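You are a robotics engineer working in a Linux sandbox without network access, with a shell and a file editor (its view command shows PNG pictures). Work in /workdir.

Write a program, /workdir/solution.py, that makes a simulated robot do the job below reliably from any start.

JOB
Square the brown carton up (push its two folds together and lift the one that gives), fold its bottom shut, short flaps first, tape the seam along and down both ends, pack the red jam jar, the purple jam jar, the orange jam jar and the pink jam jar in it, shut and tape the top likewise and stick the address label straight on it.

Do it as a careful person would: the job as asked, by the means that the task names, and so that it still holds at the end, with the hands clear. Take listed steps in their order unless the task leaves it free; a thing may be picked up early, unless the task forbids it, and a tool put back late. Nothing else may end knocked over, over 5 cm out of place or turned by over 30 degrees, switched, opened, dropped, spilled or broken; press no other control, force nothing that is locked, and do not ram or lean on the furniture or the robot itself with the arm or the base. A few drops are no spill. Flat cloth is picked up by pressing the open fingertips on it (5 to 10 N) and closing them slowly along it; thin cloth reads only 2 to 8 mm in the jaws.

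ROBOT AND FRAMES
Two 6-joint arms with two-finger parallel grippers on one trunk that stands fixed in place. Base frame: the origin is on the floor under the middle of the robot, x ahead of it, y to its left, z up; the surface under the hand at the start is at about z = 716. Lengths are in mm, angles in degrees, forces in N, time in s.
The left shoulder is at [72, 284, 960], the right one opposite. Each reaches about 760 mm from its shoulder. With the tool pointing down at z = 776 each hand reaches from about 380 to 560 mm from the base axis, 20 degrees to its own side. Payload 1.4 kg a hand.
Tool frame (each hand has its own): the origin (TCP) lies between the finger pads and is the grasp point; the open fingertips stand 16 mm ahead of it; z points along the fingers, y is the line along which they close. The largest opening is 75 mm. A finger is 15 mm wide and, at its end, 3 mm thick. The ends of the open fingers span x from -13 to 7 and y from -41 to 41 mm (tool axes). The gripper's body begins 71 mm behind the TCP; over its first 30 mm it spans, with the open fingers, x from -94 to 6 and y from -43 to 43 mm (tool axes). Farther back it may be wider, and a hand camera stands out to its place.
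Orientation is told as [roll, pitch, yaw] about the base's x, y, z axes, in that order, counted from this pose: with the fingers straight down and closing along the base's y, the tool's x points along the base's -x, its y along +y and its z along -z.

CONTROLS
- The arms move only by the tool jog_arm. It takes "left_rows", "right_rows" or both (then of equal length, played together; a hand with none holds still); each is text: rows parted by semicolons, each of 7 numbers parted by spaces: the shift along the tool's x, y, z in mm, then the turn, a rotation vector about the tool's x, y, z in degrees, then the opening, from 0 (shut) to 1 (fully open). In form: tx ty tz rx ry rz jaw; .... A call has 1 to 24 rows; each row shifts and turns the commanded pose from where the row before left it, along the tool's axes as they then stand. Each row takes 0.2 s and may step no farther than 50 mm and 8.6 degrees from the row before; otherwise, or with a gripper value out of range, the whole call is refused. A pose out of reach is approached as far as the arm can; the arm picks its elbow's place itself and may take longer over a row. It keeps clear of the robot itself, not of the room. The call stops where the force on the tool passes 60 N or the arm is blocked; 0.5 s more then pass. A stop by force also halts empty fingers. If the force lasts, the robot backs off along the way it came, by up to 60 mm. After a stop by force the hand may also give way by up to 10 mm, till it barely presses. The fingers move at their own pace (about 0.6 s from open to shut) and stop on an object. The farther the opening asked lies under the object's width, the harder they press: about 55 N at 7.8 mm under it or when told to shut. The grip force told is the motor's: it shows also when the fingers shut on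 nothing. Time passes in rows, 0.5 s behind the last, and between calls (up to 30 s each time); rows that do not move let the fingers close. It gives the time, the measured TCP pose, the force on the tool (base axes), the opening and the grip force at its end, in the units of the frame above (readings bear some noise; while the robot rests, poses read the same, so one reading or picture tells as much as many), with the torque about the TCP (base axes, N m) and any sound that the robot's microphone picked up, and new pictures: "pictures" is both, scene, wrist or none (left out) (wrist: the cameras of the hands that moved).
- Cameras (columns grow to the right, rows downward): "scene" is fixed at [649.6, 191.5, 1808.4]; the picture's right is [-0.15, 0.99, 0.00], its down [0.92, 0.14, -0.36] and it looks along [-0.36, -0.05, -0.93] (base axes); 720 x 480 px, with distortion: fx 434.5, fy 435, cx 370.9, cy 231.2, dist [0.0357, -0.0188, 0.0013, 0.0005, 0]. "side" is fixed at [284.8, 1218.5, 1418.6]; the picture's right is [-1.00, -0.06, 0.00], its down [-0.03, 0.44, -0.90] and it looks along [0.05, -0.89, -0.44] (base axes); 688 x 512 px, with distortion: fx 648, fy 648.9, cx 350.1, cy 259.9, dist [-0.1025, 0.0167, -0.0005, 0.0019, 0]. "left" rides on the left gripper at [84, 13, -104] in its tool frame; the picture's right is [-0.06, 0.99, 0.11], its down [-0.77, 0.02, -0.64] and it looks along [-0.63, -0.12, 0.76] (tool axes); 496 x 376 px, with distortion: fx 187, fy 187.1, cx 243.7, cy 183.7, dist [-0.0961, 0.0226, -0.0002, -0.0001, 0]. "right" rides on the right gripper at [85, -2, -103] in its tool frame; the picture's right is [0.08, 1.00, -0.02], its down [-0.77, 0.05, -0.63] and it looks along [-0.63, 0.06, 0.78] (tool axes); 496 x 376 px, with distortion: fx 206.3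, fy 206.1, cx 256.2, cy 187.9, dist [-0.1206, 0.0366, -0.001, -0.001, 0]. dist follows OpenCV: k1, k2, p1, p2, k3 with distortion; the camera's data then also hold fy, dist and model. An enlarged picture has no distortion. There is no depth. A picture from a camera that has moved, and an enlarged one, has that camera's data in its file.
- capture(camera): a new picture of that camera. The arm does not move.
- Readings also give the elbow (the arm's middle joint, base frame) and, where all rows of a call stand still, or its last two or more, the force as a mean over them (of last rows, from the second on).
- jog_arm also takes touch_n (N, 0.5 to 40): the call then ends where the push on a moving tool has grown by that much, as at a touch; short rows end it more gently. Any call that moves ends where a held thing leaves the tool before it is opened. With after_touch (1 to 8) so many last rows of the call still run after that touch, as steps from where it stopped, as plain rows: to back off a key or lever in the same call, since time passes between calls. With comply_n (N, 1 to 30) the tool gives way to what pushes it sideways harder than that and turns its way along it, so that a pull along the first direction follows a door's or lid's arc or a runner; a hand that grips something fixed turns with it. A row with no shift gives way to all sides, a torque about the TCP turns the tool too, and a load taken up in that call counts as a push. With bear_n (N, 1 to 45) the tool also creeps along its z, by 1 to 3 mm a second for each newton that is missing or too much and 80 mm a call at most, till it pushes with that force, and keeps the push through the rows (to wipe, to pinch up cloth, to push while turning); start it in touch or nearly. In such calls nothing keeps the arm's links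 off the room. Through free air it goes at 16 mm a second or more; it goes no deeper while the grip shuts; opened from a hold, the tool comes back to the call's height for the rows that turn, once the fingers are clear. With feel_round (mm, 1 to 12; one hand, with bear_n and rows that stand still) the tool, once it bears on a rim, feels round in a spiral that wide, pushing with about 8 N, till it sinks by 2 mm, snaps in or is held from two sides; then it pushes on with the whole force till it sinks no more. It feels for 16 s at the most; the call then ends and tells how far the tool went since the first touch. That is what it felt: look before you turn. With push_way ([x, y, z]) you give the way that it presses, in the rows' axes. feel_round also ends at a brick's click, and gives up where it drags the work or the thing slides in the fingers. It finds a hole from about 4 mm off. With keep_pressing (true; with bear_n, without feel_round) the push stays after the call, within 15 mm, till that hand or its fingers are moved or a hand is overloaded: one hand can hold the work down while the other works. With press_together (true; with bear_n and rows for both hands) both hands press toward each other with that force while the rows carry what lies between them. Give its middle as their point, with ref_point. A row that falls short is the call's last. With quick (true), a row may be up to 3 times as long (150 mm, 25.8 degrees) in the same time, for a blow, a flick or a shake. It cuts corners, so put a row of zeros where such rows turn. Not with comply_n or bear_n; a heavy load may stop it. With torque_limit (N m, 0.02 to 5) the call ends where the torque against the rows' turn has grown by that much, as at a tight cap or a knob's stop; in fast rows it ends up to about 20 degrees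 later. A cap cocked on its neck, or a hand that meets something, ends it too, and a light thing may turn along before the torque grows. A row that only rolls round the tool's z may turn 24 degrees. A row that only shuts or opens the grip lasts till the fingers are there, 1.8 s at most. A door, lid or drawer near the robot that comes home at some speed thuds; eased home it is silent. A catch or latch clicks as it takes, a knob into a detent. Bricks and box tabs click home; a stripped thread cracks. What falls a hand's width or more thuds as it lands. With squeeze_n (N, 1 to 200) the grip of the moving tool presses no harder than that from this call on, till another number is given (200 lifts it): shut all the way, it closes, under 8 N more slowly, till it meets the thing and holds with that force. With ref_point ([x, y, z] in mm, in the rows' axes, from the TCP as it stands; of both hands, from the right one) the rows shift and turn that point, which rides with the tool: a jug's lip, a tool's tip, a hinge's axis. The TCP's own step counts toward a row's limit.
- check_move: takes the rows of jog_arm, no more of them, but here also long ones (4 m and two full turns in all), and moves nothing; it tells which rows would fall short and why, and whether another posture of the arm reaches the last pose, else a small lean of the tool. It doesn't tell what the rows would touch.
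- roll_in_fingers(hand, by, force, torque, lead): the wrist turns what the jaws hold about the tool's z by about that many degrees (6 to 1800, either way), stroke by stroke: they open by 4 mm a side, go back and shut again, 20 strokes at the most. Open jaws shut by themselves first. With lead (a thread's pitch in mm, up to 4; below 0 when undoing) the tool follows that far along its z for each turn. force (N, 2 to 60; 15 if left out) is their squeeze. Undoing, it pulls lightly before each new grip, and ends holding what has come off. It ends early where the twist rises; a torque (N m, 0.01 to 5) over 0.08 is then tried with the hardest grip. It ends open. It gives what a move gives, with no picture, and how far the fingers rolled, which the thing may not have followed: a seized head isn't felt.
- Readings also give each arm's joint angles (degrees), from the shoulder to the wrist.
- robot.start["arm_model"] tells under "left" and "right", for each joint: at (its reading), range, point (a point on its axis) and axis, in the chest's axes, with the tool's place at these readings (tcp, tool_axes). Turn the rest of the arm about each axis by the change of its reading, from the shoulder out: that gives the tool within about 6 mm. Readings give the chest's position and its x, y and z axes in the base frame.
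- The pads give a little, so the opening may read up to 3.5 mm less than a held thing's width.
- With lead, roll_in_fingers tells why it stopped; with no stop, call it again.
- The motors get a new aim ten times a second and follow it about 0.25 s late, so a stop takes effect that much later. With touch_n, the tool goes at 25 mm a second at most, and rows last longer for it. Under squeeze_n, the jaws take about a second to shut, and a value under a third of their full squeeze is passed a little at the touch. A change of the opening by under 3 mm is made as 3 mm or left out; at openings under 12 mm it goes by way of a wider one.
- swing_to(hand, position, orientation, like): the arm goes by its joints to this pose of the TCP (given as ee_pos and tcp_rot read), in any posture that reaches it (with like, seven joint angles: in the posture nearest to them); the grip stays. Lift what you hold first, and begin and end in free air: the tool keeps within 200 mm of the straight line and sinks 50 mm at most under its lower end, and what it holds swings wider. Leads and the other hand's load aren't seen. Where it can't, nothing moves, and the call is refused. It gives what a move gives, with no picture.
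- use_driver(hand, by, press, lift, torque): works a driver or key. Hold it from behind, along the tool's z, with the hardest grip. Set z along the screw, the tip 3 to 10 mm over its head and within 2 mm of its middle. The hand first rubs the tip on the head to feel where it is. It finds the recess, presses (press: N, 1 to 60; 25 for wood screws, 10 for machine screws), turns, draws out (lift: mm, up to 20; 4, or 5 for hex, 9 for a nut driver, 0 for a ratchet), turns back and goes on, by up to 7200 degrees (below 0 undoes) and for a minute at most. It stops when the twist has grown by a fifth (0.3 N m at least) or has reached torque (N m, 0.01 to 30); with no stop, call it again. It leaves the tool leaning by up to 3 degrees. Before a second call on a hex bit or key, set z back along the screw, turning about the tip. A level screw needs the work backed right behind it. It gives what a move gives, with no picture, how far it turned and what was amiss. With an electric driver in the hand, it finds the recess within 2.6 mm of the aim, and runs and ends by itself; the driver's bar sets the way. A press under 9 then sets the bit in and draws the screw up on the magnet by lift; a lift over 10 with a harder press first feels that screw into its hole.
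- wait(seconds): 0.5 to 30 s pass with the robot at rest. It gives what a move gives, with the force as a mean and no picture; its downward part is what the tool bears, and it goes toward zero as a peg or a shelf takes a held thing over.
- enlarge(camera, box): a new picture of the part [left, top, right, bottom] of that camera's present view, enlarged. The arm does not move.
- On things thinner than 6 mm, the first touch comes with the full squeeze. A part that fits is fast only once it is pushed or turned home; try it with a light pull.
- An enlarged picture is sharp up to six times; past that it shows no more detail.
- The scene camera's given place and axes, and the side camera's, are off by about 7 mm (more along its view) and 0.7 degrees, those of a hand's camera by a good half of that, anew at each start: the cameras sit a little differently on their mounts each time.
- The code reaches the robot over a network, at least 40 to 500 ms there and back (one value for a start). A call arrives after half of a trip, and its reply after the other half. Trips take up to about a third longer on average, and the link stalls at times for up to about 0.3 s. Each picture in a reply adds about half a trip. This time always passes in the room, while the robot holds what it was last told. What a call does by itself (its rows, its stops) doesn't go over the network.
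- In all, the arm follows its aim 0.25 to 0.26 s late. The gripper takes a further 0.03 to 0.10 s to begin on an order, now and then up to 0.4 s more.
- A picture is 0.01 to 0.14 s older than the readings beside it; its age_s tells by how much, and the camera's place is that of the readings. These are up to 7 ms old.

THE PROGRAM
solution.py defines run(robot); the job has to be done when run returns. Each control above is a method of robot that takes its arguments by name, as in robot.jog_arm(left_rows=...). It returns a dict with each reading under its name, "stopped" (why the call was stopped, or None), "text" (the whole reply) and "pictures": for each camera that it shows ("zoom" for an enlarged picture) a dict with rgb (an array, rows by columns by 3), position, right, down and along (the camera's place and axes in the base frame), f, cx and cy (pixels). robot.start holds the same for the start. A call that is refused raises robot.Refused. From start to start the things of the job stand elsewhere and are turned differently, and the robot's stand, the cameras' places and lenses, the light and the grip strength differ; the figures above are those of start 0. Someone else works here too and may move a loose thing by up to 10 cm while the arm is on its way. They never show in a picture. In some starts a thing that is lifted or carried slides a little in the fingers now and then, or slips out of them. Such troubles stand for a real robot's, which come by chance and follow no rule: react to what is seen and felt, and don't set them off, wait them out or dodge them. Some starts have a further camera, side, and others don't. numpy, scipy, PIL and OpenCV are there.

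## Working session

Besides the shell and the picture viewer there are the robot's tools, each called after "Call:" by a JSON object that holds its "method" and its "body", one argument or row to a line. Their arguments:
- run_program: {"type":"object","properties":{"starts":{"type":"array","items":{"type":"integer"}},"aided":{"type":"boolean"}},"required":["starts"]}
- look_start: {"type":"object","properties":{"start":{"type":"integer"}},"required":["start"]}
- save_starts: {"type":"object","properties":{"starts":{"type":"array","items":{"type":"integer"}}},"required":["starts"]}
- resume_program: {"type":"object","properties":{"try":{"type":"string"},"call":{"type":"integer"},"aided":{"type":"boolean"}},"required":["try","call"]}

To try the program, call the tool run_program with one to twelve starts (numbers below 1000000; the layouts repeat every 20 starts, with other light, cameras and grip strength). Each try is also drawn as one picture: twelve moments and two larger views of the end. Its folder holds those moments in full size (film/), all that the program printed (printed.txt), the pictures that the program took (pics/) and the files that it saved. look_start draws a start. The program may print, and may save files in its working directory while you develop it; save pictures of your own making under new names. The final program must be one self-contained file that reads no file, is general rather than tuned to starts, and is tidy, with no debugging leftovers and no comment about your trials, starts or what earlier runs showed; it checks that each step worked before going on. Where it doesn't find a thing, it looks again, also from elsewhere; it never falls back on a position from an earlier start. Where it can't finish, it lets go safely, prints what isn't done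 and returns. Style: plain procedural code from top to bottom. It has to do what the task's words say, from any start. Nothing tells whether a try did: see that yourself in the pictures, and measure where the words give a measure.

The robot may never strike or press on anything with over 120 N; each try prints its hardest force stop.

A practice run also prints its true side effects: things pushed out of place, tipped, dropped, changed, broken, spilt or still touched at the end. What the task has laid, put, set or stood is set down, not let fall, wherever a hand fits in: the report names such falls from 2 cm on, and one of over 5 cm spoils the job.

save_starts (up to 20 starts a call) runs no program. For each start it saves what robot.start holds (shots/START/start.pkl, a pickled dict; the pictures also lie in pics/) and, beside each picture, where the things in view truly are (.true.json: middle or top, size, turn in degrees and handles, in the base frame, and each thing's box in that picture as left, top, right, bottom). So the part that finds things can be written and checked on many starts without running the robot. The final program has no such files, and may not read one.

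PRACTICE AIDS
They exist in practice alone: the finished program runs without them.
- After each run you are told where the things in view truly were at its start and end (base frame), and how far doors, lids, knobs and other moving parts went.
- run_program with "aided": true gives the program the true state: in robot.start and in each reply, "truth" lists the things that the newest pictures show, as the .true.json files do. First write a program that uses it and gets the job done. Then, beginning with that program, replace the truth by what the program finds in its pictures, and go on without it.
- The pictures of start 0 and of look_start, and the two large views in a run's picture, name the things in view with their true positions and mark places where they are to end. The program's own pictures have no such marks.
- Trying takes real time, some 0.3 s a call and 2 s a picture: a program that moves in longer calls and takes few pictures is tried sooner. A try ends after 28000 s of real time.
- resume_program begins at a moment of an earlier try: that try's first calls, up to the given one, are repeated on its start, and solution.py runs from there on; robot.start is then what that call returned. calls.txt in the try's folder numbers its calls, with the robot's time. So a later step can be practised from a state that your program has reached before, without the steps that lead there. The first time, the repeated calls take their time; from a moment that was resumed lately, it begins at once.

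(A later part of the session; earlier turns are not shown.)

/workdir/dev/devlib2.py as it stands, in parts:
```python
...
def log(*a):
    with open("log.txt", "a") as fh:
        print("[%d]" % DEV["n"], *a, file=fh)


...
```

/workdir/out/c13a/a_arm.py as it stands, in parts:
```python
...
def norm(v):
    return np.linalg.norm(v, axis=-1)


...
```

View /workdir/out/a.png

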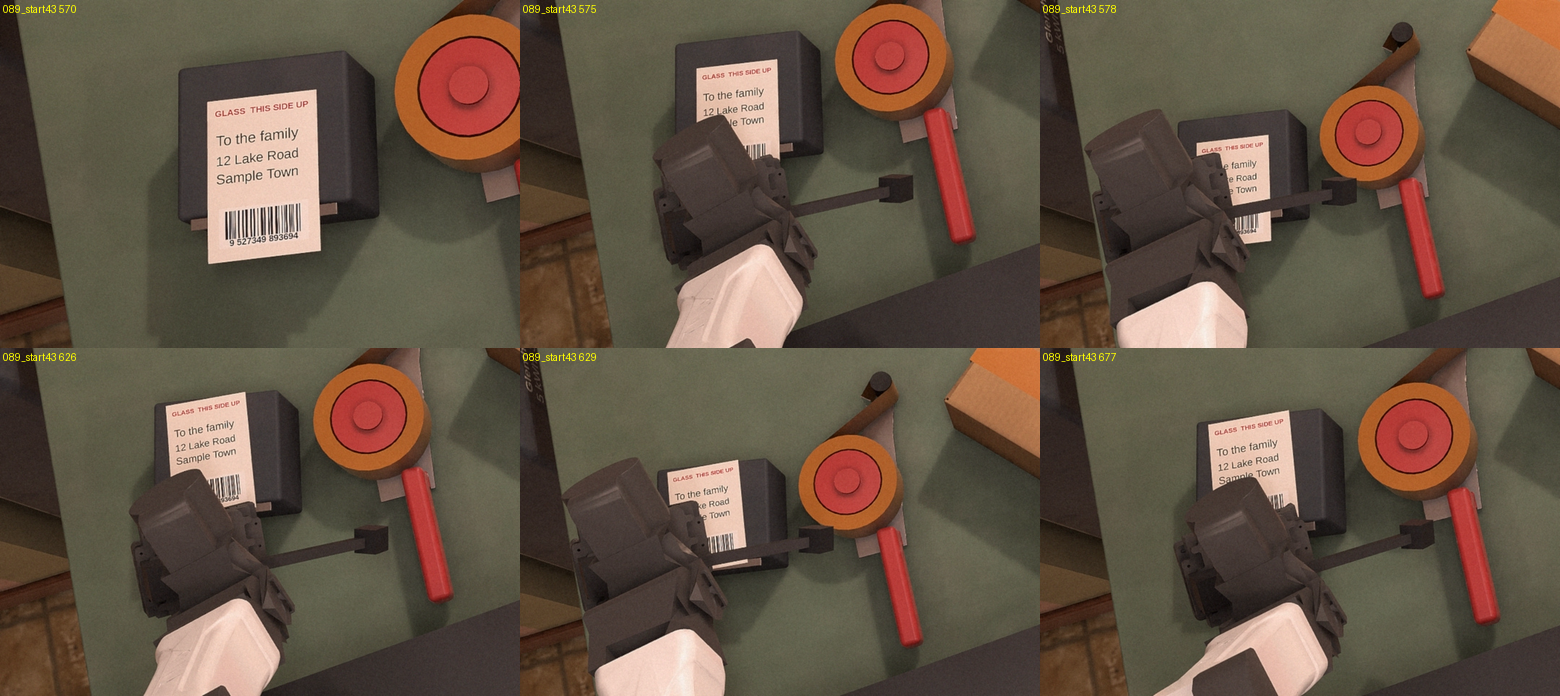

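```bash
cd /workdir && dev/t 089 42 1 12 16; grep -h -A7 "pinch [lr]" runs/08[79]_start*/log.txt | grep -E "pinch|stood" | cut -c1-130
```

```text
[109]    ~lean r 17
[112] @ over (526,153,721) y-82 sk135 (0,1,-34,0)(1,0,0,_) L(407,113,-2) F(1,0,-23) g0 R(501,136,99) F(2,9,-9) g0
[113]    ~lean r 16
[117] see 1 (524,155,719) y-81 sk93 (0,1,-34,0)(0,1,3,1) (0.99) ERR (-2,0,-2) y1 sk0 (0,0,1,0)(_,0,3,_)
[117] ===== 3 stand the carton up 412
[117] pinch left 44 25 12
[120] see 1 (524,155,719) y-81 sk93 (0,1,-34,0)(0,1,3,0) (0.99) ERR (-2,0,-2) y0 sk0 (_,_,4,1)
[124] @ pinched (557,227,720) y-52 t-1 r0 sk93 (0,1,-34,2)(_,_,0,0) L(417,250,82) F(0,0,0) g3 R(105,-634,324) F(0,0,0) g0
[127] @ stood (378,105,844) y-86 t-91 r52 sk74 (-34,22,-4,1)(_,0,1,_) L(356,-22,223) F(-1,-2,-1) g3 R(105,-634,324) F(0,0,0) g0
[129] ===== 4 shut and tape the bottom 457
[133] see 3 (389,111,841) y44 sk105 (-32,1,0,2) (0.33,0.54) ERR (-3,-1,-1) y1 sk0 (0,_,_,0)(2,0,1,-4)
[137] see 3 (378,103,841) y43 sk97 (-34,3,1,2) (0.33,0.39) ERR (-13,-9,-1) y0 sk-8 (0,_,_,0)(0,2,2,-5)
[138] TROUBLE the carton was not found shut_and_tape:2156 set_right:1519 see_standing:1421 see_carton:1274
[139]    ~lean l 27
[141]    ~lean r 25
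[146] see 3 (388,111,841) y44 sk105 (-33,1,0,2) (0.38,0.50) ERR (-3,-1,-1) y1 sk0 (0,_,_,0)(2,0,1,-4)
[150] see 3 (389,111,841) y45 sk105 (-32,1,-1,2) (0.39,0.83) ERR (-3,-1,-1) y1 sk0 (0,_,_,0)(2,0,0,-4)
[154] see 3 (389,112,841) y43 sk104 (-33,2,-1,5) (0.70,0.70) ERR (-3,0,-1) y0 sk-1 (_,0,_,0)(1,1,1,-2)
[158] @ both (392,110,842) y42 sk104 (_,0,_,0)(-34,0,-1,0) L(499,117,216) F(0,0,0) g3 R(352,-28,214) F(0,-1,1) g3
[158]    ~lean r 13
[160] @ trued (409,79,844) y33 t89 r0 sk88 (_,0,_,0)(-34,0,-1,-1) L(532,80,221) F(0,0,-1) g3 R(365,-43,215) F(0,0,1) g3
[161]    ~lean r 13
[166] see 3 (407,77,841) y33 sk88 (-34,0,0,3) (0.89) ERR (-2,-2,-1) y0 sk0 (0,_,_,0)(1,0,1,-1)
[170] see 3 (406,79,841) y32 sk88 (-34,-3,-1,3) (0.85) ERR (-2,0,-1) y0 sk0 (_,0,_,0)(1,-2,0,-1)
[175]   fold 24 F5.0 lag -6 (-34,1,-1,26) at (-1,0,1) ytrs (-1,0,0,0) r(-79,-12,102) l(97,10,98) F(3,1,-1) F(-5,0,-5)
[177]   fold 58 F4.4 lag -6 (-34,0,-1,63) at (-1,0,1) ytrs (-1,0,0,-1) r(-52,-11,76) l(99,10,99) F(2,0,-3) F(-2,0,-5)
[179]   fold 92 F3.5 lag -9 (-34,0,-1,103) at (0,0,1) ytrs (-1,0,0,-1) r(-45,-12,37) l(102,11,99) F(0,0,-2) F(0,1,-5)
[183] @ near (416,85,842) y32 sk91 (_,_,1,0)(-34,0,-1,94) L(507,64,231) F(0,0,1) g75 R(394,-36,173) F(-1,-1,-5) g0
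[185]   fold 24 F4.5 lag -7 (-34,20,-1,94) at (-5,1,1) ytrs (2,0,0,-2) l(83,9,101) r(-65,-11,47) F(-4,0,-2) F(1,1,-3)
[118] pinch left 52 0 20
[125] @ pinched (484,-47,714) y-71 t0 r-0 sk92 (0,1,-36,0)(nan,nan,-0,-0) L(362,21,81) F(-0,0,-0) g3 R(106,-630,327) F(-0,-0,-0) g
[128] @ stood (404,29,836) y16 t90 r-1 sk87 (-1,nan,nan,-0)(-36,1,0,0) L(332,-70,222) F(1,-1,-1) g3 R(106,-630,327) F(-0,-0,-0) g0
[118] pinch left 60 0 20
[125] @ pinched (477,32,717) y-68 t-0 r0 sk92 (0,1,-39,0)(1,nan,-0,-0) L(350,94,80) F(0,0,0) g2 R(105,-624,321) F(0,-1,-1) g0
[128] @ stood (412,66,841) y-48 t89 r67 sk88 (-0,nan,nan,-0)(-39,1,0,-1) L(346,-39,225) F(1,-1,-1) g2 R(105,-624,321) F(0,-1,-1) g
[121] pinch right 52 15 15
[134] @ pinched (552,107,715) y-106 t0 r-0 sk92 (0,-2,-35,0)(nan,0,0,nan) L(316,216,288) F(-0,-0,2) g0 R(435,37,82) F(-0,-0,-0) g2
[137] @ stood (380,35,840) y-83 t-92 r71 sk83 (0,10,-35,0)(nan,0,0,nan) L(316,216,288) F(-0,-0,2) g0 R(327,-80,224) F(-1,1,-1) g2
[133] pinch left 52 0 20
[140] @ pinched (484,-52,718) y-72 t-0 r-0 sk92 (0,1,-34,0)(nan,nan,-1,-1) L(362,21,83) F(2,0,-1) g3 R(124,-627,321) F(-0,-0,-0) g
[143] @ stood (376,81,841) y-151 t-90 r6 sk93 (-34,-0,0,1)(-1,-1,nan,nan) L(315,-24,222) F(1,-2,-2) g3 R(124,-627,321) F(-0,-0,-0)
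[122] pinch right 44 15 15
[131] @ pinched (550,110,715) y-107 t0 r-0 sk92 (0,-2,-36,0)(nan,0,0,nan) L(112,630,323) F(0,-0,0) g0 R(433,41,85) F(1,0,-0) g2
[134] @ stood (376,38,841) y-79 t-92 r74 sk83 (0,10,-36,0)(nan,0,0,nan) L(112,630,323) F(0,-0,0) g0 R(326,-80,223) F(-0,1,-2) g2
[117] pinch left 44 25 12
[124] @ pinched (557,227,720) y-52 t-1 r0 sk93 (0,1,-34,2)(nan,nan,-0,-0) L(417,250,82) F(-0,0,-0) g3 R(105,-634,324) F(-0,0,0) g0
[127] @ stood (378,105,844) y-86 t-91 r52 sk74 (-34,22,-4,1)(nan,-0,1,nan) L(356,-22,223) F(-1,-2,-1) g3 R(105,-634,324) F(-0,0,0)
[118] pinch left 52 0 20
[125] @ pinched (474,-36,728) y-74 t0 r-0 sk92 (0,1,-36,0)(nan,nan,-0,-0) L(354,41,81) F(1,0,-1) g3 R(122,-631,308) F(0,0,0) g0
[128] @ stood (368,32,852) y-151 t-90 r7 sk93 (-36,0,0,1)(-0,-0,nan,nan) L(307,-74,221) F(0,-0,-0) g2 R(122,-631,308) F(0,0,0) g0
[122] pinch right 52 10 20
[131] @ pinched (530,177,725) y-98 t0 r-0 sk91 (0,-0,-37,0)(nan,0,0,nan) L(145,633,310) F(0,-0,-0) g0 R(422,91,83) F(1,0,-1) g3
[134] @ stood (374,93,849) y-151 t-90 r-3 sk81 (0,9,-37,0)(nan,0,-0,nan) L(145,633,310) F(0,-0,-0) g0 R(324,-29,221) F(-0,-0,0) g3
[116] pinch right 60 5 18
[125] @ pinched (501,220,722) y-93 t0 r-0 sk91 (0,1,-36,0)(nan,0,0,nan) L(125,626,311) F(-0,-0,1) g0 R(401,125,82) F(1,0,-1) g2
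[128] @ stood (362,154,845) y-140 t-90 r2 sk79 (0,5,-36,0)(nan,0,0,nan) L(125,626,311) F(-0,-0,1) g0 R(317,25,222) F(0,0,0) g2
[119] pinch left 52 0 20
[126] @ pinched (466,-46,730) y-64 t0 r-0 sk92 (0,1,-34,0)(nan,nan,-1,-1) L(339,10,81) F(-0,-0,0) g3 R(111,-630,308) F(0,-0,-0) g0
[129] @ stood (353,12,854) y-113 t-91 r40 sk92 (-34,-0,0,1)(-1,-1,nan,nan) L(301,-101,221) F(0,0,0) g3 R(111,-630,308) F(0,-0,-0) 
[116] pinch left 60 5 20
[123] @ pinched (443,123,714) y-68 t-0 r-0 sk92 (0,1,-35,3)(nan,nan,-1,-0) L(318,185,81) F(1,0,-1) g3 R(114,-629,326) F(-0,-0,-0) 
[126] @ stood (437,-44,838) y-77 t89 r-73 sk89 (nan,-0,-1,nan)(0,4,-35,1) L(312,-22,226) F(0,-1,-1) g3 R(114,-629,326) F(-0,-0,-0)
[126] pinch left 60 0 20
[133] @ pinched (480,26,717) y-71 t-0 r0 sk92 (0,1,-38,-0)(nan,nan,-0,-0) L(355,96,80) F(1,0,-1) g2 R(106,-626,324) F(-0,-1,-1) g0
[136] @ stood (419,47,839) y18 t90 r2 sk88 (-0,nan,nan,-0)(-38,1,0,-0) L(352,-57,224) F(1,-3,-2) g2 R(106,-625,324) F(-0,-1,-1) g0
```

```bash
cd /workdir && sed -n 1,260p src/c_vision.py
```

```text
# ---------------------------------------------------------------- pictures

def look(robot, camera, around=None, reach=250.0):
    """A picture with all that is needed to measure in it; the scene camera can enlarge the part around a point."""
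    if around is None:
        picture = robot.capture(camera=camera)["pictures"][camera]
    else:
        whole = S["scene"]
        pixels = project(whole, around + reach * np.vstack([np.eye(3), -np.eye(3)]) @ whole["axes"].T)
        box = np.clip([pixels.min(axis=0), pixels.max(axis=0)], 0, whole["rgb"].shape[1::-1])
        picture = robot.enlarge(camera=camera, box=[int(edge) for edge in box.ravel()])["pictures"]["zoom"]
    view = {"camera": camera, "rgb": picture["rgb"], "middle": vec(picture["cx"], picture["cy"]),
            "focal": vec(picture["f"], picture.get("fy", picture["f"])), "dist": vec(*picture.get("dist", np.zeros(5))),
            "told": (vec(*picture["position"]), np.column_stack([picture[key] for key in ("right", "down", "along")])),
            "arms": {hand: (motor_angles(hand), opening(hand) / 75) for hand in HANDS}}
    keep_view(view)  #DEV
    return develop(view)


def camera_pose(view):
    """Where a camera truly was, by what is known of the joints' and the mounts' errors."""
    camera, (eye, A) = view["camera"], view["told"]
    eye, A = eye + A @ S["mount"][camera][:3], A @ from_rotvec(S["mount"][camera][3:])
    if camera in HANDS:
        q = view["arms"][camera][0]
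        (told, true), (T, R) = forward(camera, np.array([q, q + misread(camera, q)]))
        eye, A = rectified(camera, eye, A)
        eye, A = true + R @ T.T @ (eye - told), R @ T.T @ A
    return eye, A


def develop(view):
    """Adds the camera's true pose, the arms, and the colours as they differ from the table's."""
    view["eye"], view["axes"] = camera_pose(view)
    spheres = np.vstack([balls(hand, q + misread(hand, q), jaw) for hand, (q, jaw) in view["arms"].items()])
    view["balls"] = spheres[norm(spheres[:, :3] - view["eye"]) > spheres[:, 3] + 30]
    light = np.log(cv2.GaussianBlur(view["rgb"].astype(np.float32), (0, 0), 0.8) + 4)
    hues = np.dstack([light[..., 0] - light[..., 1], light[..., 1] - light[..., 2], light.mean(axis=2)])
    view["tint"] = S["tint"].get(view["camera"], vec(-0.07, 0.2, 4.6))
    seen = sample(hues, project(view, table_grid(np.arange(280, 620, 8), np.arange(-400, 500, 8))))
    seen = seen[np.abs(seen - view["tint"]) @ vec(1, 0.3, 0.1) < (0.1 if view["camera"] in S["tint"] else 0.3)]
    if len(seen) > 300:
        cool = seen[:, 0] - seen[:, 1] / 3
        view["tint"] = np.median(seen[np.abs(cool - np.percentile(cool, 25)) < 0.04], axis=0)
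    view["hues"] = hues - view["tint"]
    return view


def table_grid(xs, ys, height=0.0):
    return np.stack(np.meshgrid(xs, ys, [S["table"] + height], indexing="ij"), axis=-1)[:, :, 0]


def project(view, points):
    """The pixels of points; not a number for those behind the camera or far to its side."""
    d = (points - view["eye"]) @ view["axes"]
    depth = np.where(d[..., 2] > 0.38 * norm(d), d[..., 2], np.nan)
    x, y, (k1, k2, p1, p2, k3) = d[..., 0] / depth, d[..., 1] / depth, view["dist"]
    r = x * x + y * y
    g = 1 + r * (k1 + r * (k2 + r * k3))
    bent = np.stack([x * g + 2 * p1 * x * y + p2 * (r + 2 * x * x), y * g + p1 * (r + 2 * y * y) + 2 * p2 * x * y], axis=-1)
    return view["middle"] + view["focal"] * bent


def sample(image, pixels):
    """An image's values at a grid of pixels; not a number outside it."""
    pixels = np.nan_to_num(pixels, nan=-9).astype(np.float32)
    return cv2.remap(image.astype(np.float32, copy=False), pixels[..., 0], pixels[..., 1], cv2.INTER_LINEAR, borderValue=(np.nan,) * 3)


def hidden(view, points, spare=3.0):
    """Which points an arm hides."""
    rays, middles = points - view["eye"], view["balls"][:, :3] - view["eye"]
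    along = unit(rays) @ middles.T
    nearest = np.clip(along, 0, norm(rays)[..., None])
    return (norm(middles) ** 2 - 2 * along * nearest + nearest ** 2 < (view["balls"][:, 3] + spare) ** 2).any(axis=-1)


def in_sight(view, points):
    pixels = project(view, points)
    return ((pixels > 4) & (pixels < vec(*view["rgb"].shape[1::-1]) - 5)).all(axis=-1) & ~hidden(view, points)


# Each colour test is above zero for its colour.

def brown(hues):
    return np.minimum(hues[..., 0] / 0.35, (hues[..., 0] + hues[..., 1]) / 0.58) - 0.5


def card(hues):
    return np.minimum(brown(hues), 0.65 - hues[..., 1])


def green(hues):
    return np.minimum(0.085 - np.abs(hues[..., 0] - hues[..., 1] / 3), 0.3 - np.abs(hues[..., 1])) * 6


def red(hues):
    return np.minimum(hues[..., 0] - 0.55, hues[..., 0] - hues[..., 1] - 0.48)


def yellow(hues):
    return hues[..., 1] - 0.6


def white(hues):
    return np.minimum(hues[..., 2] - 0.22, 0.3 - np.abs(hues[..., 0] + hues[..., 1]))


# ---------------------------------------------------------------- finding things

CELL = 4.0
MAP_X, MAP_Y = np.arange(60, 900, CELL), np.arange(-720, 760, CELL)


def from_above(view, colour, height=0.0):
    """A map of the table as if all in view lay at one height: 1 for the colour, -1 for others, 0 where it isn't seen."""
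    points = table_grid(MAP_X, MAP_Y, height)
    return (np.nan_to_num(np.clip(8 * colour(sample(view["hues"], project(view, points))), -1, 1)) * ~hidden(view, points)).astype(np.float32)


def stamp(shape, yaw, reach):
    """A shape, given as a function of its own x and y, drawn on the map's cells."""
    x, y = np.mgrid[-reach:reach + 1:CELL, -reach:reach + 1:CELL]
    return shape(x * cos(yaw) + y * sin(yaw), y * cos(yaw) - x * sin(yaw)).astype(np.float32)


def oblong(x, y, length, width):
    return 1.0 * ((np.abs(x) < length / 2) & (np.abs(y) < width / 2))


def best_match(seen, shape, yaws, reach):
    """How well a shape of signed weights fits a map at best (1 is perfect), and its x, y and yaw there."""
    found = []
    for yaw in yaws:
        weights = stamp(shape, yaw, reach)
        _, score, _, (j, i) = cv2.minMaxLoc(cv2.filter2D(seen, -1, weights / np.abs(weights).sum(), borderType=cv2.BORDER_CONSTANT))
        found.append((score, MAP_X[i], MAP_Y[j], yaw))
    score, *place = max(found)
    return score, vec(*place)


def pierced(view, points, slabs):
    """Which rays from the camera through the points meet a slab."""
    middles, A, halves = slabs
    start = np.einsum("sj,sjk->sk", view["eye"] - middles, A)
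    way = np.einsum("nj,sjk->nsk", points - view["eye"], A) + 1e-9
    one, two = (-halves - start) / way, (halves - start) / way
    return (np.maximum(np.minimum(one, two).max(axis=2), 0) < np.maximum(one, two).min(axis=2)).any(axis=1)


def covered(view, slabs, spare=4.0):
    """A map of where slabs hide the table."""
    points = table_grid(MAP_X, MAP_Y)
    return pierced(view, points.reshape(-1, 3), (*slabs[:2], slabs[2] + spare)).reshape(points.shape[:2])


def on_slabs(slabs, which, local):
    return slabs[0][which] + np.einsum("njk,nk->nj", slabs[1][which], local)


def outline_marks(view, colour, slabs, reach):
    """Points on the slabs' outline, each with the nearest edge of the image across it: slab, place on it, normal, pixel."""
    rim = [(k, *(side * np.eye(3)[1 - run]), *np.eye(3)[run], t)
           for k, half in enumerate(slabs[2]) for run in (0, 1) for side in (1, -1)
           for t in np.linspace(-half[run], half[run], 3 + int(half[run] / 4.5))[1:-1]]
    rim = np.array(rim)
    which, out, run = rim[:, 0].astype(int), rim[:, 1:4], rim[:, 4:7]
    local = out * slabs[2][which] + run * rim[:, 7:]
    across = unit(np.cross(np.einsum("nj,njk->nk", on_slabs(slabs, which, local) - view["eye"], slabs[1][which]), run))
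    across *= np.sign((across * out).sum(axis=1))[:, None]
    local[:, 2] = np.sign(across[:, 2]) * slabs[2][which, 2]
    points, beside = on_slabs(slabs, which, local), on_slabs(slabs, which, local + across / 4)
    keep = in_sight(view, points) & ~pierced(view, beside, slabs) & ~pierced(view, on_slabs(slabs, which, local + 5 * across), slabs)
    which, local, run, points, beside = which[keep], local[keep], run[keep], points[keep], beside[keep]
    if not keep.any():
        return which, local, np.zeros((0, 2)), np.zeros((0, 2))
    pixels = project(view, points)
    normal = unit(project(view, on_slabs(slabs, which, local + run)) - pixels)[:, ::-1] * (1, -1)
    normal *= 4 * ((project(view, beside) - pixels) * normal).sum(axis=1)[:, None]
    steps = np.linspace(-reach, reach, 41)
    values = colour(sample(view["hues"], pixels[:, None] + steps[:, None] * normal[:, None]))
    before, after = values[:, :-1], values[:, 1:]
    edges = np.where((before > 0) & (after <= 0), steps[:-1] + before / (before - after + 1e-9) * reach / 20, np.inf)
    edge = edges[np.arange(len(edges)), np.abs(edges).argmin(axis=1)]
    pixels += np.where(np.isfinite(edge), edge, np.nan)[:, None] * normal
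    steps = np.linspace(-4, 4, 17)
    for _ in range(2):
        hues = sample(view["hues"], pixels[:, None] + steps[:, None] * unit(normal)[:, None])
        fall = np.maximum(-np.diff(np.clip(colour(hues) + 0.5, 0, 1.3) * np.exp(hues[..., 2])), 1e-4) ** 3
        pixels += (fall @ (steps[1:] - 0.25) / fall.sum(axis=1))[:, None] * unit(normal)
    return which, local, normal, pixels


def misfit(view, slabs, marks):
    """How many millimetres each mark lies outside its edge."""
    which, local, normal, pixels = marks
    return ((project(view, on_slabs(slabs, which, local)) - pixels) * normal).sum(axis=1) / (normal ** 2).sum(axis=1)


def fit(views, colour, model, guess, doubt, reaches):
    """Fits the numbers of a model of slabs to the outline of a colour. Gives them, their covariance and the share of the outline found."""
    numbers, free = guess.astype(float), np.flatnonzero(doubt)
    for reach in reaches:
        marks = [outline_marks(view, colour, model(numbers), reach) for view in views]

        def misses(trial):
            slabs = model(trial)
            return np.concatenate([misfit(view, slabs, found) for view, found in zip(views, marks)])

        miss = misses(numbers)
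        slopes = np.column_stack([misses(numbers + 0.1 * np.eye(len(guess))[k]) - miss for k in free]) / 0.1
        seen = np.isfinite(slopes).all(axis=1)
        miss, slopes, change = miss[seen], slopes[seen], np.zeros(len(free))
        for width in (reach, reach / 2, reach / 3, reach / 4, reach / 4):
            weighted = slopes.T / (1 + ((miss + slopes @ change) / width) ** 2) ** 2 / (2 + reach)
            cover = np.linalg.inv(weighted @ slopes + np.diag(1 / doubt[free] ** 2))
            change = -cover @ (weighted @ miss + (numbers - guess)[free] / doubt[free] ** 2)
        numbers[free] += change
    draw_fit(views, model(numbers), marks)  #DEV
    return numbers, cover, (np.abs(miss + slopes @ change) < 2.5).sum() / max(len(seen), 12)


# ---------------------------------------------------------------- the carton

# The carton's numbers: the middle of its front wall, its turn (yaw, tip, roll), the angle between its walls,
# and the angles of the bottom flaps and the top flaps on the front, right, back and left wall.
PLACE, YAW, TIP, ROLL, SKEW, BOTTOM, TOP = slice(0, 3), 3, 4, 5, 6, slice(7, 11), slice(11, 15)
CARD = 3.5
HALF_LONG, HALF_SHORT, HALF_HIGH, FLAP = 101.75, 76.75, 48.2, 76.2


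def carton_axes(numbers):
    return about(2, numbers[YAW]) @ about(0, numbers[TIP]) @ about(1, numbers[ROLL])


def carton_slabs(numbers):
    """The four walls and eight flaps as middles, axes and half sizes."""
    skew = numbers[SKEW]
    rise, long, short = vec(cos(skew), 0, sin(skew)), 100 + sin(skew) * CARD / 2, 75 + sin(skew) * CARD / 2
    layer = UP * CARD * max(cos(skew), 0) ** 2
    middles = np.array([0 * X, long * X + short * rise, 2 * short * rise + layer, short * rise - long * X + layer])
    A = about(1, -vec(0, skew, 180, 180 + skew))
    widths, hinges = vec(100, 75, 100, 75), HALF_HIGH - vec(0, 3.8, 0, 3.8)
    slabs = [(middles, A, np.column_stack([widths, hinges, np.full(4, CARD / 2)]))]
    for end, angles in ((-1, numbers[BOTTOM]), (1, numbers[TOP])):
        F = A @ about(0, end * angles)
        slabs.append((middles + end * (hinges[:, None] * Y + FLAP / 2 * F[..., 1]), F,
                      np.column_stack([widths - 3, np.full(4, FLAP / 2), np.full(4, CARD / 2)])))
    middles, A, halves = map(np.concatenate, zip(*slabs))
    return numbers[PLACE] + middles @ carton_axes(numbers).T, carton_axes(numbers) @ A, halves


def upper_face(numbers):
    """The upper face of the flat carton, as slabs without thickness."""
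    middles, A, halves = (part[[2, 3, 6, 7, 10, 11]] for part in carton_slabs(numbers))
    return middles + UP * CARD / 2, A, halves * (1, 1, 0.01)
```

```bash
cd /workdir && python3 - <<'P'
import re,glob,numpy as np
rows=[]
for f in glob.glob('runs/08[0-9]_start*/log.txt'):
    for l in open(f):
        m=re.match(r'\[(\d+)\] see (\d) .*\) \(([\d.,]+)\) sd([\d.]+) ERR \(([-\d,]+)\) y(-?\d+)',l)
        if m:
            e=np.linalg.norm([float(x) for x in m[5].split(',')]); rows.append((max(map(float,m[3].split(','))),e,int(m[2]),f[5:16],m[1],float(m[4])))
rows.sort()
print(len(rows))
for r in rows[:25]: print(r[0],round(r[1]),*r[2:])
print('big errors')
for r in rows:
    if r[1]>7: print(r[0],round(r[1]),*r[2:])
P
for f in runs/08[79]_start*/log.txt; do grep -E "^\[[0-9]+\] (spot|pinch )" $f | tr '\n' ' '; grep -A6 "===== 4 shut" $f | grep -m1 "see" | cut -c1-90; done
```

```text
670
0.3 4 3 087_start38 230 1.3
0.38 2 3 080_start27 225 1.1
0.38 9 3 087_start38 253 1.4
0.38 9 3 087_start38 257 1.4
0.39 16 3 089_start42 137 5.2
0.42 7 3 080_start27 181 2.0
0.44 3 3 080_start27 203 0.9
0.44 6 3 080_start27 159 1.4
0.47 2 3 089_start50 292 1.4
0.48 3 3 089_start54 266 0.7
0.5 3 3 089_start42 146 2.0
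0.53 2 3 087_start32 421 1.2
0.53 2 3 089_start54 239 0.7
0.54 2 3 087_start34 279 1.5
0.54 3 3 089_start42 133 1.5
0.56 2 3 087_start34 257 1.2
0.57 1 3 089_start54 146 0.8
0.57 4 3 089_start38 275 1.3
0.59 3 3 080_start27 121 1.4
0.59 3 3 087_start34 138 0.8
0.6 3 3 087_start38 226 0.8
0.6 3 3 089_start45 325 1.5
0.6 3 3 080_start30 281 1.9
0.6 3 3 089_start51 246 0.6
0.6 4 3 089_start38 297 1.1
big errors
0.38 9 3 087_start38 253 1.4
0.38 9 3 087_start38 257 1.4
0.39 16 3 089_start42 137 5.2
0.42 7 3 080_start27 181 2.0
0.65 47 1 084_start23 219 0.9
0.67 14 1 080_start23 191 1.7
0.7 7 1 089_start43 205 1.5
0.75 12 1 087_start32 206 1.9
0.77 9 2 089_start50 364 0.8
0.79 19 1 080_start26 170 4.3
0.79 19 1 087_start38 242 1.7
0.8 9 2 089_start50 330 0.7
0.82 9 2 089_start50 361 0.7
0.83 9 2 089_start50 327 0.7
0.84 8 1 087_start32 212 1.7
0.85 7 3 089_start50 437 0.7
0.85 8 2 089_start50 423 0.7
0.85 8 3 089_start50 308 0.9
0.86 8 2 089_start50 420 0.7
0.86 9 2 089_start50 395 0.7
0.86 9 2 089_start50 398 0.7
0.97 7 1 089_start50 461 2.0
[61] spot (430,-40,28) 30 [118] pinch left 52 0 20 [134] see 3 (403,26,838) y14 t90 r0 sk87 (0,0,0,0)(-34,0,0,-0) (0.86) sd0.6 ERR (-1,-2,2) 
[61] spot (440,0,32) 28 [118] pinch left 60 0 20 [134] see 3 (409,66,840) y20 t90 r0 sk88 (0,0,0,0)(-35,1,0,-1) (0.81) sd0.7 ERR (-2,0,1) y
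[61] spot (420,-40,32) 30 [121] pinch right 52 15 15 [143] see 3 (386,37,840) y27 t90 r0 sk96 (0,0,0,0)(-0,0,-33,0) (0.78,0.77) sd0.7 ERR (0,-0
[61] spot (410,20,36) 25 [133] pinch left 52 0 20 [149] see 3 (375,84,842) y22 t90 r0 sk87 (0,0,0,0)(-32,-0,-0,-0) (0.87) sd0.6 ERR (-2,2,2)
[61] spot (420,-40,32) 30 [122] pinch right 44 15 15 [140] see 3 (385,40,840) y27 t90 r0 sk97 (0,0,0,0)(-1,1,-35,-0) (0.79,0.79) sd0.6 ERR (1,-
[61] spot (450,20,36) 26 [117] pinch left 44 25 12 [133] see 3 (389,111,841) y44 t90 r0 sk105 (0,0,0,0)(-32,1,-0,2) (0.33,0.54) sd1.5 ERR (-3
[61] spot (400,-30,36) 29 [118] pinch left 52 0 20 [134] see 3 (367,34,853) y22 t90 r0 sk87 (0,0,0,0)(-34,1,0,-0) (0.75,0.74) sd0.7 ERR (-1,2
[61] spot (420,10,32) 30 [122] pinch right 52 10 20 [140] see 3 (375,93,847) y33 t90 r0 sk100 (0,0,0,0)(0,-1,-37,-0) (0.84) sd0.7 ERR (-1,-0,-
[61] spot (410,70,36) 28 [116] pinch right 60 5 18 [134] see 3 (362,153,845) y38 t90 r0 sk101 (0,0,0,0)(-1,-0,-34,-0) (0.84) sd0.6 ERR (1,-1,
[61] spot (390,-50,40) 22 [119] pinch left 52 0 20 [135] see 3 (351,13,853) y28 t90 r0 sk89 (0,0,0,0)(-32,-1,-1,0) (0.90) sd0.6 ERR (-1,1,1) 
[61] spot (400,30,40) 30 [116] pinch left 60 5 20 [132] see 3 (359,90,836) y29 t90 r0 sk90 (0,0,0,0)(-33,1,-1,1) (0.82) sd0.5 ERR (-1,-0,1) 
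[60] spot (450,-20,32) 30 [126] pinch left 60 0 20 [142] see 3 (419,46,839) y20 t90 r0 sk88 (0,0,0,0)(-38,1,1,-1) (0.80) sd0.5 ERR (-1,0,0) y
```

```bash
cd /workdir && for s in 38 42 43 45 50 53 54; do echo $s; dev/l 089 0 $s | grep -E "fold 66|@ out|@ bent|\] flat \(" | sed 's/ ytrs ([-0-9,]*)//; s/([-0-9_,]*)(/(/; s/ L(.*//' | cut -c1-150; done
```

```text
38
[194] @ bent (375,29,837) y30 sk88 (0,96,6,96)
[199]   fold 66 F6.0 lag 10 (0,104,45,102) at (-1,9,-3) r(2,-49,80) l(4,6,39) F(1,5,-7) F(0,-2,-4)
[201]   fold 66 F7.8 lag 5 (0,105,52,102) at (-1,9,-3) r(2,-47,76) l(3,5,39) F(1,5,-8) F(0,-2,-4)
[204] @ out (373,32,837) y30 sk88 (0,90,90,90)
[204] flat (-1,5,0)
[342] @ out (57,27,-12)t1 z6 g61.6 F (0,1,0)
[375] @ out (56,24,-12)t1 z6 (58,-49,-13)t1 z6 g61.7 F (1,1,0)
[411] @ out (48,27,-12)t1 z6 (48,-46,-11)t1 z6 (-45,40,-12)t1 z6 g61.7 F (0,0,1)
[437] @ out (46,26,-11)t1 z6 (47,-47,-12)t1 z5 (-47,38,-11)t1 z6 (-47,-43,-12)t1 z5 g63.0 F (0,0,0)
[479] @ bent (389,29,763) y36 sk92 (1,96,19,96)
[484]   fold 66 F6.0 lag 12 (1,104,44,102) at (0,2,-2) r(1,-44,82) l(6,8,39) F(2,5,-8) F(-1,0,-3)
[486]   fold 66 F8.1 lag 5 (1,104,52,102) at (0,1,-2) r(1,-41,78) l(6,8,39) F(1,5,-9) F(-1,-1,-3)
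[489] @ out (389,28,763) y36 sk92 (1,90,90,90)
[489] flat (-2,7,-2)
42
[206] @ bent (391,74,842) y35 sk90 (-34,98,19,98)
[211]   fold 66 F6.0 lag 7 (-34,104,45,103) at (2,11,1) r(-4,-51,75) l(0,1,35) F(1,5,-8) F(-1,-1,-3)
[214] @ out (363,112,842) y34 sk90 (-34,82,20,82)
[214] flat (21,15,53)
[250]   fold 66 F6.0 lag 9 (-34,103,45,103) at (2,9,1) r(-4,-49,78) l(-2,3,35) F(0,5,-7) F(0,-1,-3)
[252]   fold 66 F7.7 lag 4 (-34,103,53,103) at (2,9,1) r(-4,-46,74) l(-3,2,36) F(0,4,-9) F(0,-1,-3)
[255] @ out (404,90,842) y38 sk91 (-34,90,90,90)
[255] flat (2,7,-2)
[389] @ out (40,35,-6)t0 z8 g68.4 F (-1,-2,2)
[424] @ out (40,35,-7)t0 z8 (42,-33,-7)t0 z8 g68.4 F (-2,-1,2)
[458] @ out (39,34,-6)t0 z8 (41,-35,-6)t0 z8 (-47,35,-6)t0 z8 g68.4 F (-1,-1,3)
[498] @ out (41,35,-7)t0 z8 (43,-34,-7)t0 z8 (-45,35,-7)t0 z8 (-45,-36,-7)t0 z8 g66.7 F (0,0,1)
[538] @ bent (403,81,768) y35 sk89 (-10,90,19,92)
[543]   fold 66 F6.0 lag 4 (-10,96,54,95) at (2,0,-1) r(-3,-42,76) l(1,6,43) F(2,5,-8) F(0,-1,-4)
[546] @ out (402,81,768) y35 sk89 (-10,90,90,90)
[546] flat (2,9,-1)
43
[185] @ bent (344,28,850) y39 sk88 (-36,93,19,94)
[190]   fold 66 F6.0 lag 9 (-36,101,50,98) at (0,5,-3) r(-3,-42,82) l(6,7,42) F(3,5,-8) F(-1,-2,-4)
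[192]   fold 66 F7.6 lag 2 (-36,101,58,98) at (1,4,-3) r(-4,-38,78) l(5,7,42) F(1,4,-8) F(-1,-2,-4)
[195] @ out (343,29,850) y40 sk88 (-36,90,90,90)
[195] flat (3,4,0)
[331] @ out (44,32,-13)t0 z5 g64.6 F (0,0,1)
[367] @ out (43,33,-13)t0 z5 (42,-39,-13)t0 z5 g64.6 F (-1,0,1)
[402] @ out (39,33,-14)t0 z4 (40,-39,-14)t0 z4 (-51,31,-13)t0 z5 g64.5 F (0,-1,2)
[428] @ out (39,35,-15)t0 z4 (41,-37,-15)t0 z4 (-51,32,-15)t0 z4 (-48,-36,-15)t0 z4 g64.8 F (-1,0,2)
[468] @ bent (349,26,776) y39 sk92 (1,93,19,94)
[473]   fold 66 F6.0 lag 9 (1,100,52,100) at (1,0,-3) r(-7,-42,80) l(2,11,42) F(3,6,-9) F(-1,-2,-4)
[475]   fold 66 F7.7 lag 2 (1,100,61,99) at (1,0,-3) r(-7,-39,75) l(2,11,42) F(2,5,-9) F(-1,-2,-4)
[478] @ out (349,26,776) y39 sk92 (1,90,90,90)
[478] flat (6,7,0)
45
[192] @ bent (376,82,848) y31 sk90 (0,93,6,94)
[197]   fold 66 F6.0 lag 5 (0,100,53,99) at (-1,6,1) r(0,-45,73) l(5,7,39) F(2,4,-7) F(-1,-2,-5)
[200] @ out (374,87,847) y31 sk90 (0,90,90,90)
[200] flat (2,6,-1)
[372] @ out (49,39,-7)t1 z9 g66.7 F (0,0,1)
[405] @ out (48,40,-7)t1 z9 (46,-30,-6)t1 z9 g66.1 F (0,0,0)
[440] @ out (46,39,-8)t1 z9 (44,-32,-7)t1 z9 (-46,35,-8)t1 z9 g66.1 F (0,0,0)
[465] @ out (47,39,-8)t1 z9 (45,-32,-7)t1 z9 (-45,35,-8)t1 z9 (-45,-32,-7)t1 z9 g66.1 F (1,0,-1)
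[505] @ bent (380,75,774) y33 sk90 (1,95,19,96)
[510]   fold 66 F6.0 lag 0 (1,97,64,97) at (0,-1,1) r(0,-36,71) l(5,10,41) F(0,4,-6) F(-1,-1,-4)
[513] @ out (380,75,774) y33 sk90 (1,90,90,90)
[513] flat (1,7,-1)
[582] flat (3,3,1)
[648] flat (9,9,0)
50
[186] @ bent (355,136,845) y36 sk88 (0,95,6,95)
[191]   fold 66 F6.0 lag 5 (0,101,49,98) at (0,9,-1) r(0,-49,74) l(5,4,41) F(1,4,-7) F(-1,-2,-4)
[194] @ out (352,141,844) y36 sk88 (0,90,90,90)
[194] flat (0,6,-1)
[339] @ out (45,34,-16)t0 z7 g64.6 F (0,0,0)
[373] @ out (46,34,-16)t0 z7 (48,-41,-16)t0 z7 g64.2 F (0,0,1)
[407] @ out (45,34,-16)t0 z7 (48,-41,-16)t0 z7 (-44,35,-16)t0 z7 g64.4 F (0,0,1)
[432] @ out (45,35,-16)t0 z7 (47,-40,-16)t0 z7 (-45,36,-16)t0 z7 (-43,-37,-16)t0 z7 g64.2 F (0,0,1)
[472] @ bent (355,139,770) y40 sk92 (-9,88,18,89)
[477]   fold 66 F6.0 lag 8 (-9,95,52,93) at (1,0,-5) r(1,-39,81) l(1,14,48) F(2,5,-8) F(0,-2,-5)
[480] @ out (355,139,770) y40 sk92 (-9,90,90,90)
[480] flat (-2,5,2)
[507] flat (0,9,2)
53
[184] @ bent (341,88,836) y42 sk89 (-35,96,19,96)
[189]   fold 66 F6.0 lag 8 (-35,102,47,98) at (1,9,-1) r(-2,-45,81) l(0,1,42) F(1,4,-8) F(0,-2,-4)
[192] @ out (309,128,836) y40 sk90 (-35,83,19,80)
[192] flat (18,11,45)
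[228]   fold 66 F6.0 lag 8 (-35,100,47,98) at (0,7,0) r(-2,-43,82) l(-2,1,43) F(2,4,-8) F(0,-1,-4)
[231] @ out (319,128,836) y41 sk91 (-35,81,22,84)
[231] flat (18,11,46)
[267]   fold 66 F6.0 lag 7 (-34,101,49,99) at (0,9,-1) r(-1,-45,80) l(-2,2,42) F(2,4,-7) F(0,-2,-5)
[270] @ out (346,104,836) y41 sk92 (-34,90,90,90)
[270] flat (-1,1,-1)
54
[197] @ bent (394,45,839) y33 sk92 (-38,94,19,96)
[202]   fold 66 F6.0 lag 11 (-38,100,48,101) at (0,10,-1) r(-2,-48,79) l(0,5,40) F(1,5,-8) F(0,-2,-5)
[204]   fold 66 F7.9 lag 7 (-38,100,54,101) at (0,10,-1) r(-2,-46,77) l(0,5,40) F(1,5,-9) F(0,-2,-5)
[207] @ out (392,48,839) y33 sk92 (-38,90,90,90)
[207] flat (1,6,-2)
[245] flat (4,7,-2)
[272] flat (2,6,-2)
```

```bash
cd /workdir && for s in 38 43 50 53 54; do echo $s; dev/l 089 0 $s | awk '/\] flat \(/{f=1} /see|TROUBLE/{if(f&&/TROUBLE/)print; f=0} f' | grep -E "fold|TROUBLE" | sed 's/   fold//' | cut -c1-130; done
```

```text
38
[207] 24 F6.5 lag 1 (29,90,90,90) at (-1,9,-2) ytrs (0,0,0,-2) l(2,45,111) r(1,-38,56) F(0,-5,-3) F(1,7,-14)
[209] 58 F6.6 lag -3 (63,90,90,90) at (-1,9,-3) ytrs (0,0,0,-2) l(3,19,83) r(2,-39,56) F(0,-2,-5) F(0,4,-14)
[211] 88 F6.1 lag -5 (90,90,90,90) at (-1,10,-3) ytrs (0,0,0,-2) l(4,12,53) r(2,-39,55) F(0,1,-5) F(1,1,-14)
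[492] 24 F6.5 lag 3 (24,90,90,90) at (0,1,-2) ytrs (0,0,0,2) l(1,53,108) r(0,-33,57) F(0,-4,-2) F(1,8,-15)
[494] 58 F6.8 lag -1 (60,90,90,90) at (0,2,-2) ytrs (0,0,0,2) l(1,25,83) r(1,-34,57) F(0,-2,-4) F(1,5,-15)
[496] 88 F6.6 lag -4 (90,90,90,90) at (0,2,-2) ytrs (0,0,0,2) l(2,18,53) r(2,-35,56) F(0,2,-4) F(1,2,-15)
43
[198] 24 F5.0 lag -6 (31,90,90,90) at (0,5,-3) ytrs (1,0,0,-2) l(2,41,116) r(-4,-32,56) F(0,-2,-1) F(1,5,-14)
[200] 58 F4.4 lag 2 (55,90,90,90) at (0,5,-3) ytrs (1,0,0,-2) l(2,17,94) r(-4,-32,55) F(0,-2,-4) F(1,3,-14)
[202] 88 F4.7 lag 8 (78,90,90,90) at (1,5,-3) ytrs (1,0,0,-2) l(2,6,68) r(-4,-34,55) F(0,1,-5) F(1,1,-14)
[481] 24 F6.5 lag 4 (23,90,90,90) at (1,0,-3) ytrs (0,0,0,2) l(-1,54,110) r(-7,-32,55) F(0,-6,-3) F(2,8,-15)
[483] 58 F6.9 lag 1 (57,90,90,90) at (1,0,-3) ytrs (1,0,0,2) l(-1,26,86) r(-7,-33,55) F(0,-3,-5) F(2,6,-15)
[485] 88 F7.0 lag 0 (85,90,90,90) at (1,0,-3) ytrs (0,0,0,2) l(0,17,58) r(-7,-34,55) F(0,2,-5) F(2,3,-16)
50
[197] 24 F6.5 lag 5 (29,90,90,90) at (0,9,-1) ytrs (0,0,0,-2) l(1,47,108) r(-1,-41,54) F(0,-7,-3) F(1,8,-15)
[199] 58 F7.0 lag 0 (62,90,90,90) at (0,10,-1) ytrs (0,0,0,-2) l(1,21,81) r(-1,-42,54) F(0,-4,-6) F(1,5,-15)
[201] 88 F7.0 lag -5 (90,90,90,90) at (0,11,-1) ytrs (0,0,0,-2) l(3,15,51) r(0,-43,53) F(-1,-1,-7) F(1,2,-14)
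[483] 24 F6.5 lag 0 (22,90,90,90) at (2,0,-5) ytrs (0,0,0,2) l(4,49,122) r(-1,-30,55) F(-1,-8,-6) F(2,7,-14)
[485] 58 F6.5 lag 4 (16,90,90,90) at (2,0,-5) ytrs (0,0,0,2) l(5,20,98) r(-1,-31,55) F(-1,-4,-8) F(1,5,-14)
[487] 88 F7.2 lag 21 (33,90,90,90) at (1,0,-4) ytrs (0,0,0,2) l(6,0,89) r(0,-32,54) F(-1,-4,-15) F(1,2,-14)
[489] 88 F10.0 lag 20 (34,90,90,90) at (2,0,-5) ytrs (0,0,0,2) l(6,-1,88) r(0,-32,54) F(0,-3,-16) F(1,2,-14)
[491] 88 F10.0 lag 20 (34,90,90,90) at (2,0,-5) ytrs (0,0,0,2) l(6,-1,88) r(0,-32,54) F(0,-3,-16) F(1,2,-14)
[493] 88 F10.0 lag 20 (34,90,90,90) at (2,0,-5) ytrs (0,0,0,2) l(6,-1,88) r(0,-32,54) F(0,-3,-16) F(1,2,-14)
[493] TROUBLE the flap does not fold shut_and_tape:2157 fold_flaps:1717 fold:1636
[510] 58 F6.5 lag 6 (51,90,90,90) at (0,0,-4) ytrs (0,0,0,2) l(3,26,93) r(-2,-34,54) F(-1,-5,-9) F(2,6,-14)
[512] 88 F7.5 lag 1 (81,90,90,90) at (0,0,-4) ytrs (0,0,0,2) l(4,22,60) r(-1,-35,54) F(-1,-2,-9) F(2,3,-14)
53
[192] TROUBLE the long flap has slipped from the finger shut_and_tape:2157 fold_flaps:1714
[231] TROUBLE the long flap has slipped from the finger shut_and_tape:2157 fold_flaps:1714
[273] 24 F5.0 lag -11 (-12,90,90,90) at (0,21,-1) ytrs (0,0,0,2) l(3,19,119) r(0,-42,54) F(0,-1,-1) F(0,3,-13)
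[275] 58 F3.9 lag -7 (-12,90,90,90) at (0,21,-1) ytrs (0,0,0,2) l(0,10,80) r(0,-43,54) F(0,-2,-2) F(0,1,-13)
[277] 88 F2.7 lag 26 (-5,90,90,90) at (0,12,-1) ytrs (0,0,0,2) l(0,-4,90) r(1,-43,53) F(-1,-8,-12) F(0,1,-14)
[279] 88 F8.0 lag 25 (-5,90,90,90) at (0,12,-1) ytrs (0,0,0,2) l(0,-3,88) r(1,-43,53) F(-1,-8,-17) F(1,1,-14)
[281] 88 F10.0 lag 25 (-6,90,90,90) at (0,12,-1) ytrs (0,0,0,2) l(0,-1,86) r(1,-43,53) F(-1,-9,-19) F(0,1,-14)
[283] 88 F10.0 lag 25 (-6,90,90,90) at (0,12,-1) ytrs (0,0,0,2) l(0,-1,87) r(1,-43,53) F(-1,-9,-19) F(0,1,-14)
[283] TROUBLE the flap does not fold shut_and_tape:2157 fold_flaps:1717 fold:1636
54
[210] 24 F5.0 lag -8 (4,90,90,90) at (0,14,-1) ytrs (0,0,0,2) l(3,29,116) r(-3,-39,55) F(0,-1,-1) F(0,5,-14)
[212] 58 F4.2 lag 0 (4,90,90,90) at (0,14,-1) ytrs (0,0,0,2) l(1,13,87) r(-3,-39,55) F(0,-3,-4) F(0,2,-14)
[214] 88 F4.2 lag 19 (6,90,90,90) at (0,13,-1) ytrs (0,0,0,2) l(4,0,80) r(-2,-40,55) F(-1,-4,-10) F(0,1,-14)
[216] 88 F8.0 lag 18 (6,90,90,90) at (0,13,-1) ytrs (0,0,0,2) l(3,0,78) r(-2,-40,55) F(-1,-4,-13) F(0,1,-14)
[218] 88 F10.0 lag 17 (7,90,90,90) at (0,13,-1) ytrs (0,0,0,2) l(2,-1,77) r(-2,-40,55) F(-1,-4,-14) F(0,1,-14)
[220] 88 F10.0 lag 17 (7,90,90,90) at (0,13,-1) ytrs (0,0,0,2) l(3,-1,77) r(-2,-40,55) F(-1,-4,-14) F(0,1,-14)
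[220] TROUBLE the flap does not fold shut_and_tape:2157 fold_flaps:1717 fold:1636
[248] 88 F5.0 lag 19 (2,90,90,90) at (1,8,-1) ytrs (0,0,0,2) l(5,5,79) r(-4,-36,55) F(-1,-5,-10) F(0,1,-14)
[250] 88 F8.8 lag 18 (1,90,90,90) at (1,8,-1) ytrs (0,0,0,2) l(6,6,77) r(-4,-36,55) F(-1,-5,-14) F(1,1,-14)
[252] 88 F10.0 lag 18 (1,90,90,90) at (1,8,-1) ytrs (0,0,0,2) l(6,6,77) r(-4,-36,55) F(-1,-5,-15) F(1,1,-14)
[254] 88 F10.0 lag 18 (1,90,90,90) at (1,8,-1) ytrs (0,0,0,2) l(6,7,77) r(-4,-36,55) F(-1,-5,-15) F(1,1,-14)
[254] TROUBLE the flap does not fold shut_and_tape:2157 fold_flaps:1717 fold:1636
[275] 88 F5.0 lag 19 (0,90,90,90) at (1,7,-1) ytrs (0,0,0,3) l(4,7,78) r(-3,-36,55) F(-1,-6,-11) F(1,1,-15)
[277] 88 F8.8 lag 18 (1,90,90,90) at (1,7,-1) ytrs (0,0,0,3) l(5,6,77) r(-3,-36,55) F(-1,-5,-14) F(0,1,-15)
[279] 88 F10.0 lag 17 (1,90,90,90) at (1,7,-1) ytrs (0,0,0,3) l(5,6,76) r(-3,-36,55) F(-1,-5,-15) F(0,1,-15)
[281] 88 F10.0 lag 17 (1,90,90,90) at (1,7,-1) ytrs (0,0,0,3) l(5,6,76) r(-3,-36,55) F(-1,-5,-15) F(0,1,-15)
[281] TROUBLE the flap does not fold shut_and_tape:2157 fold_flaps:1717 fold:1636
```

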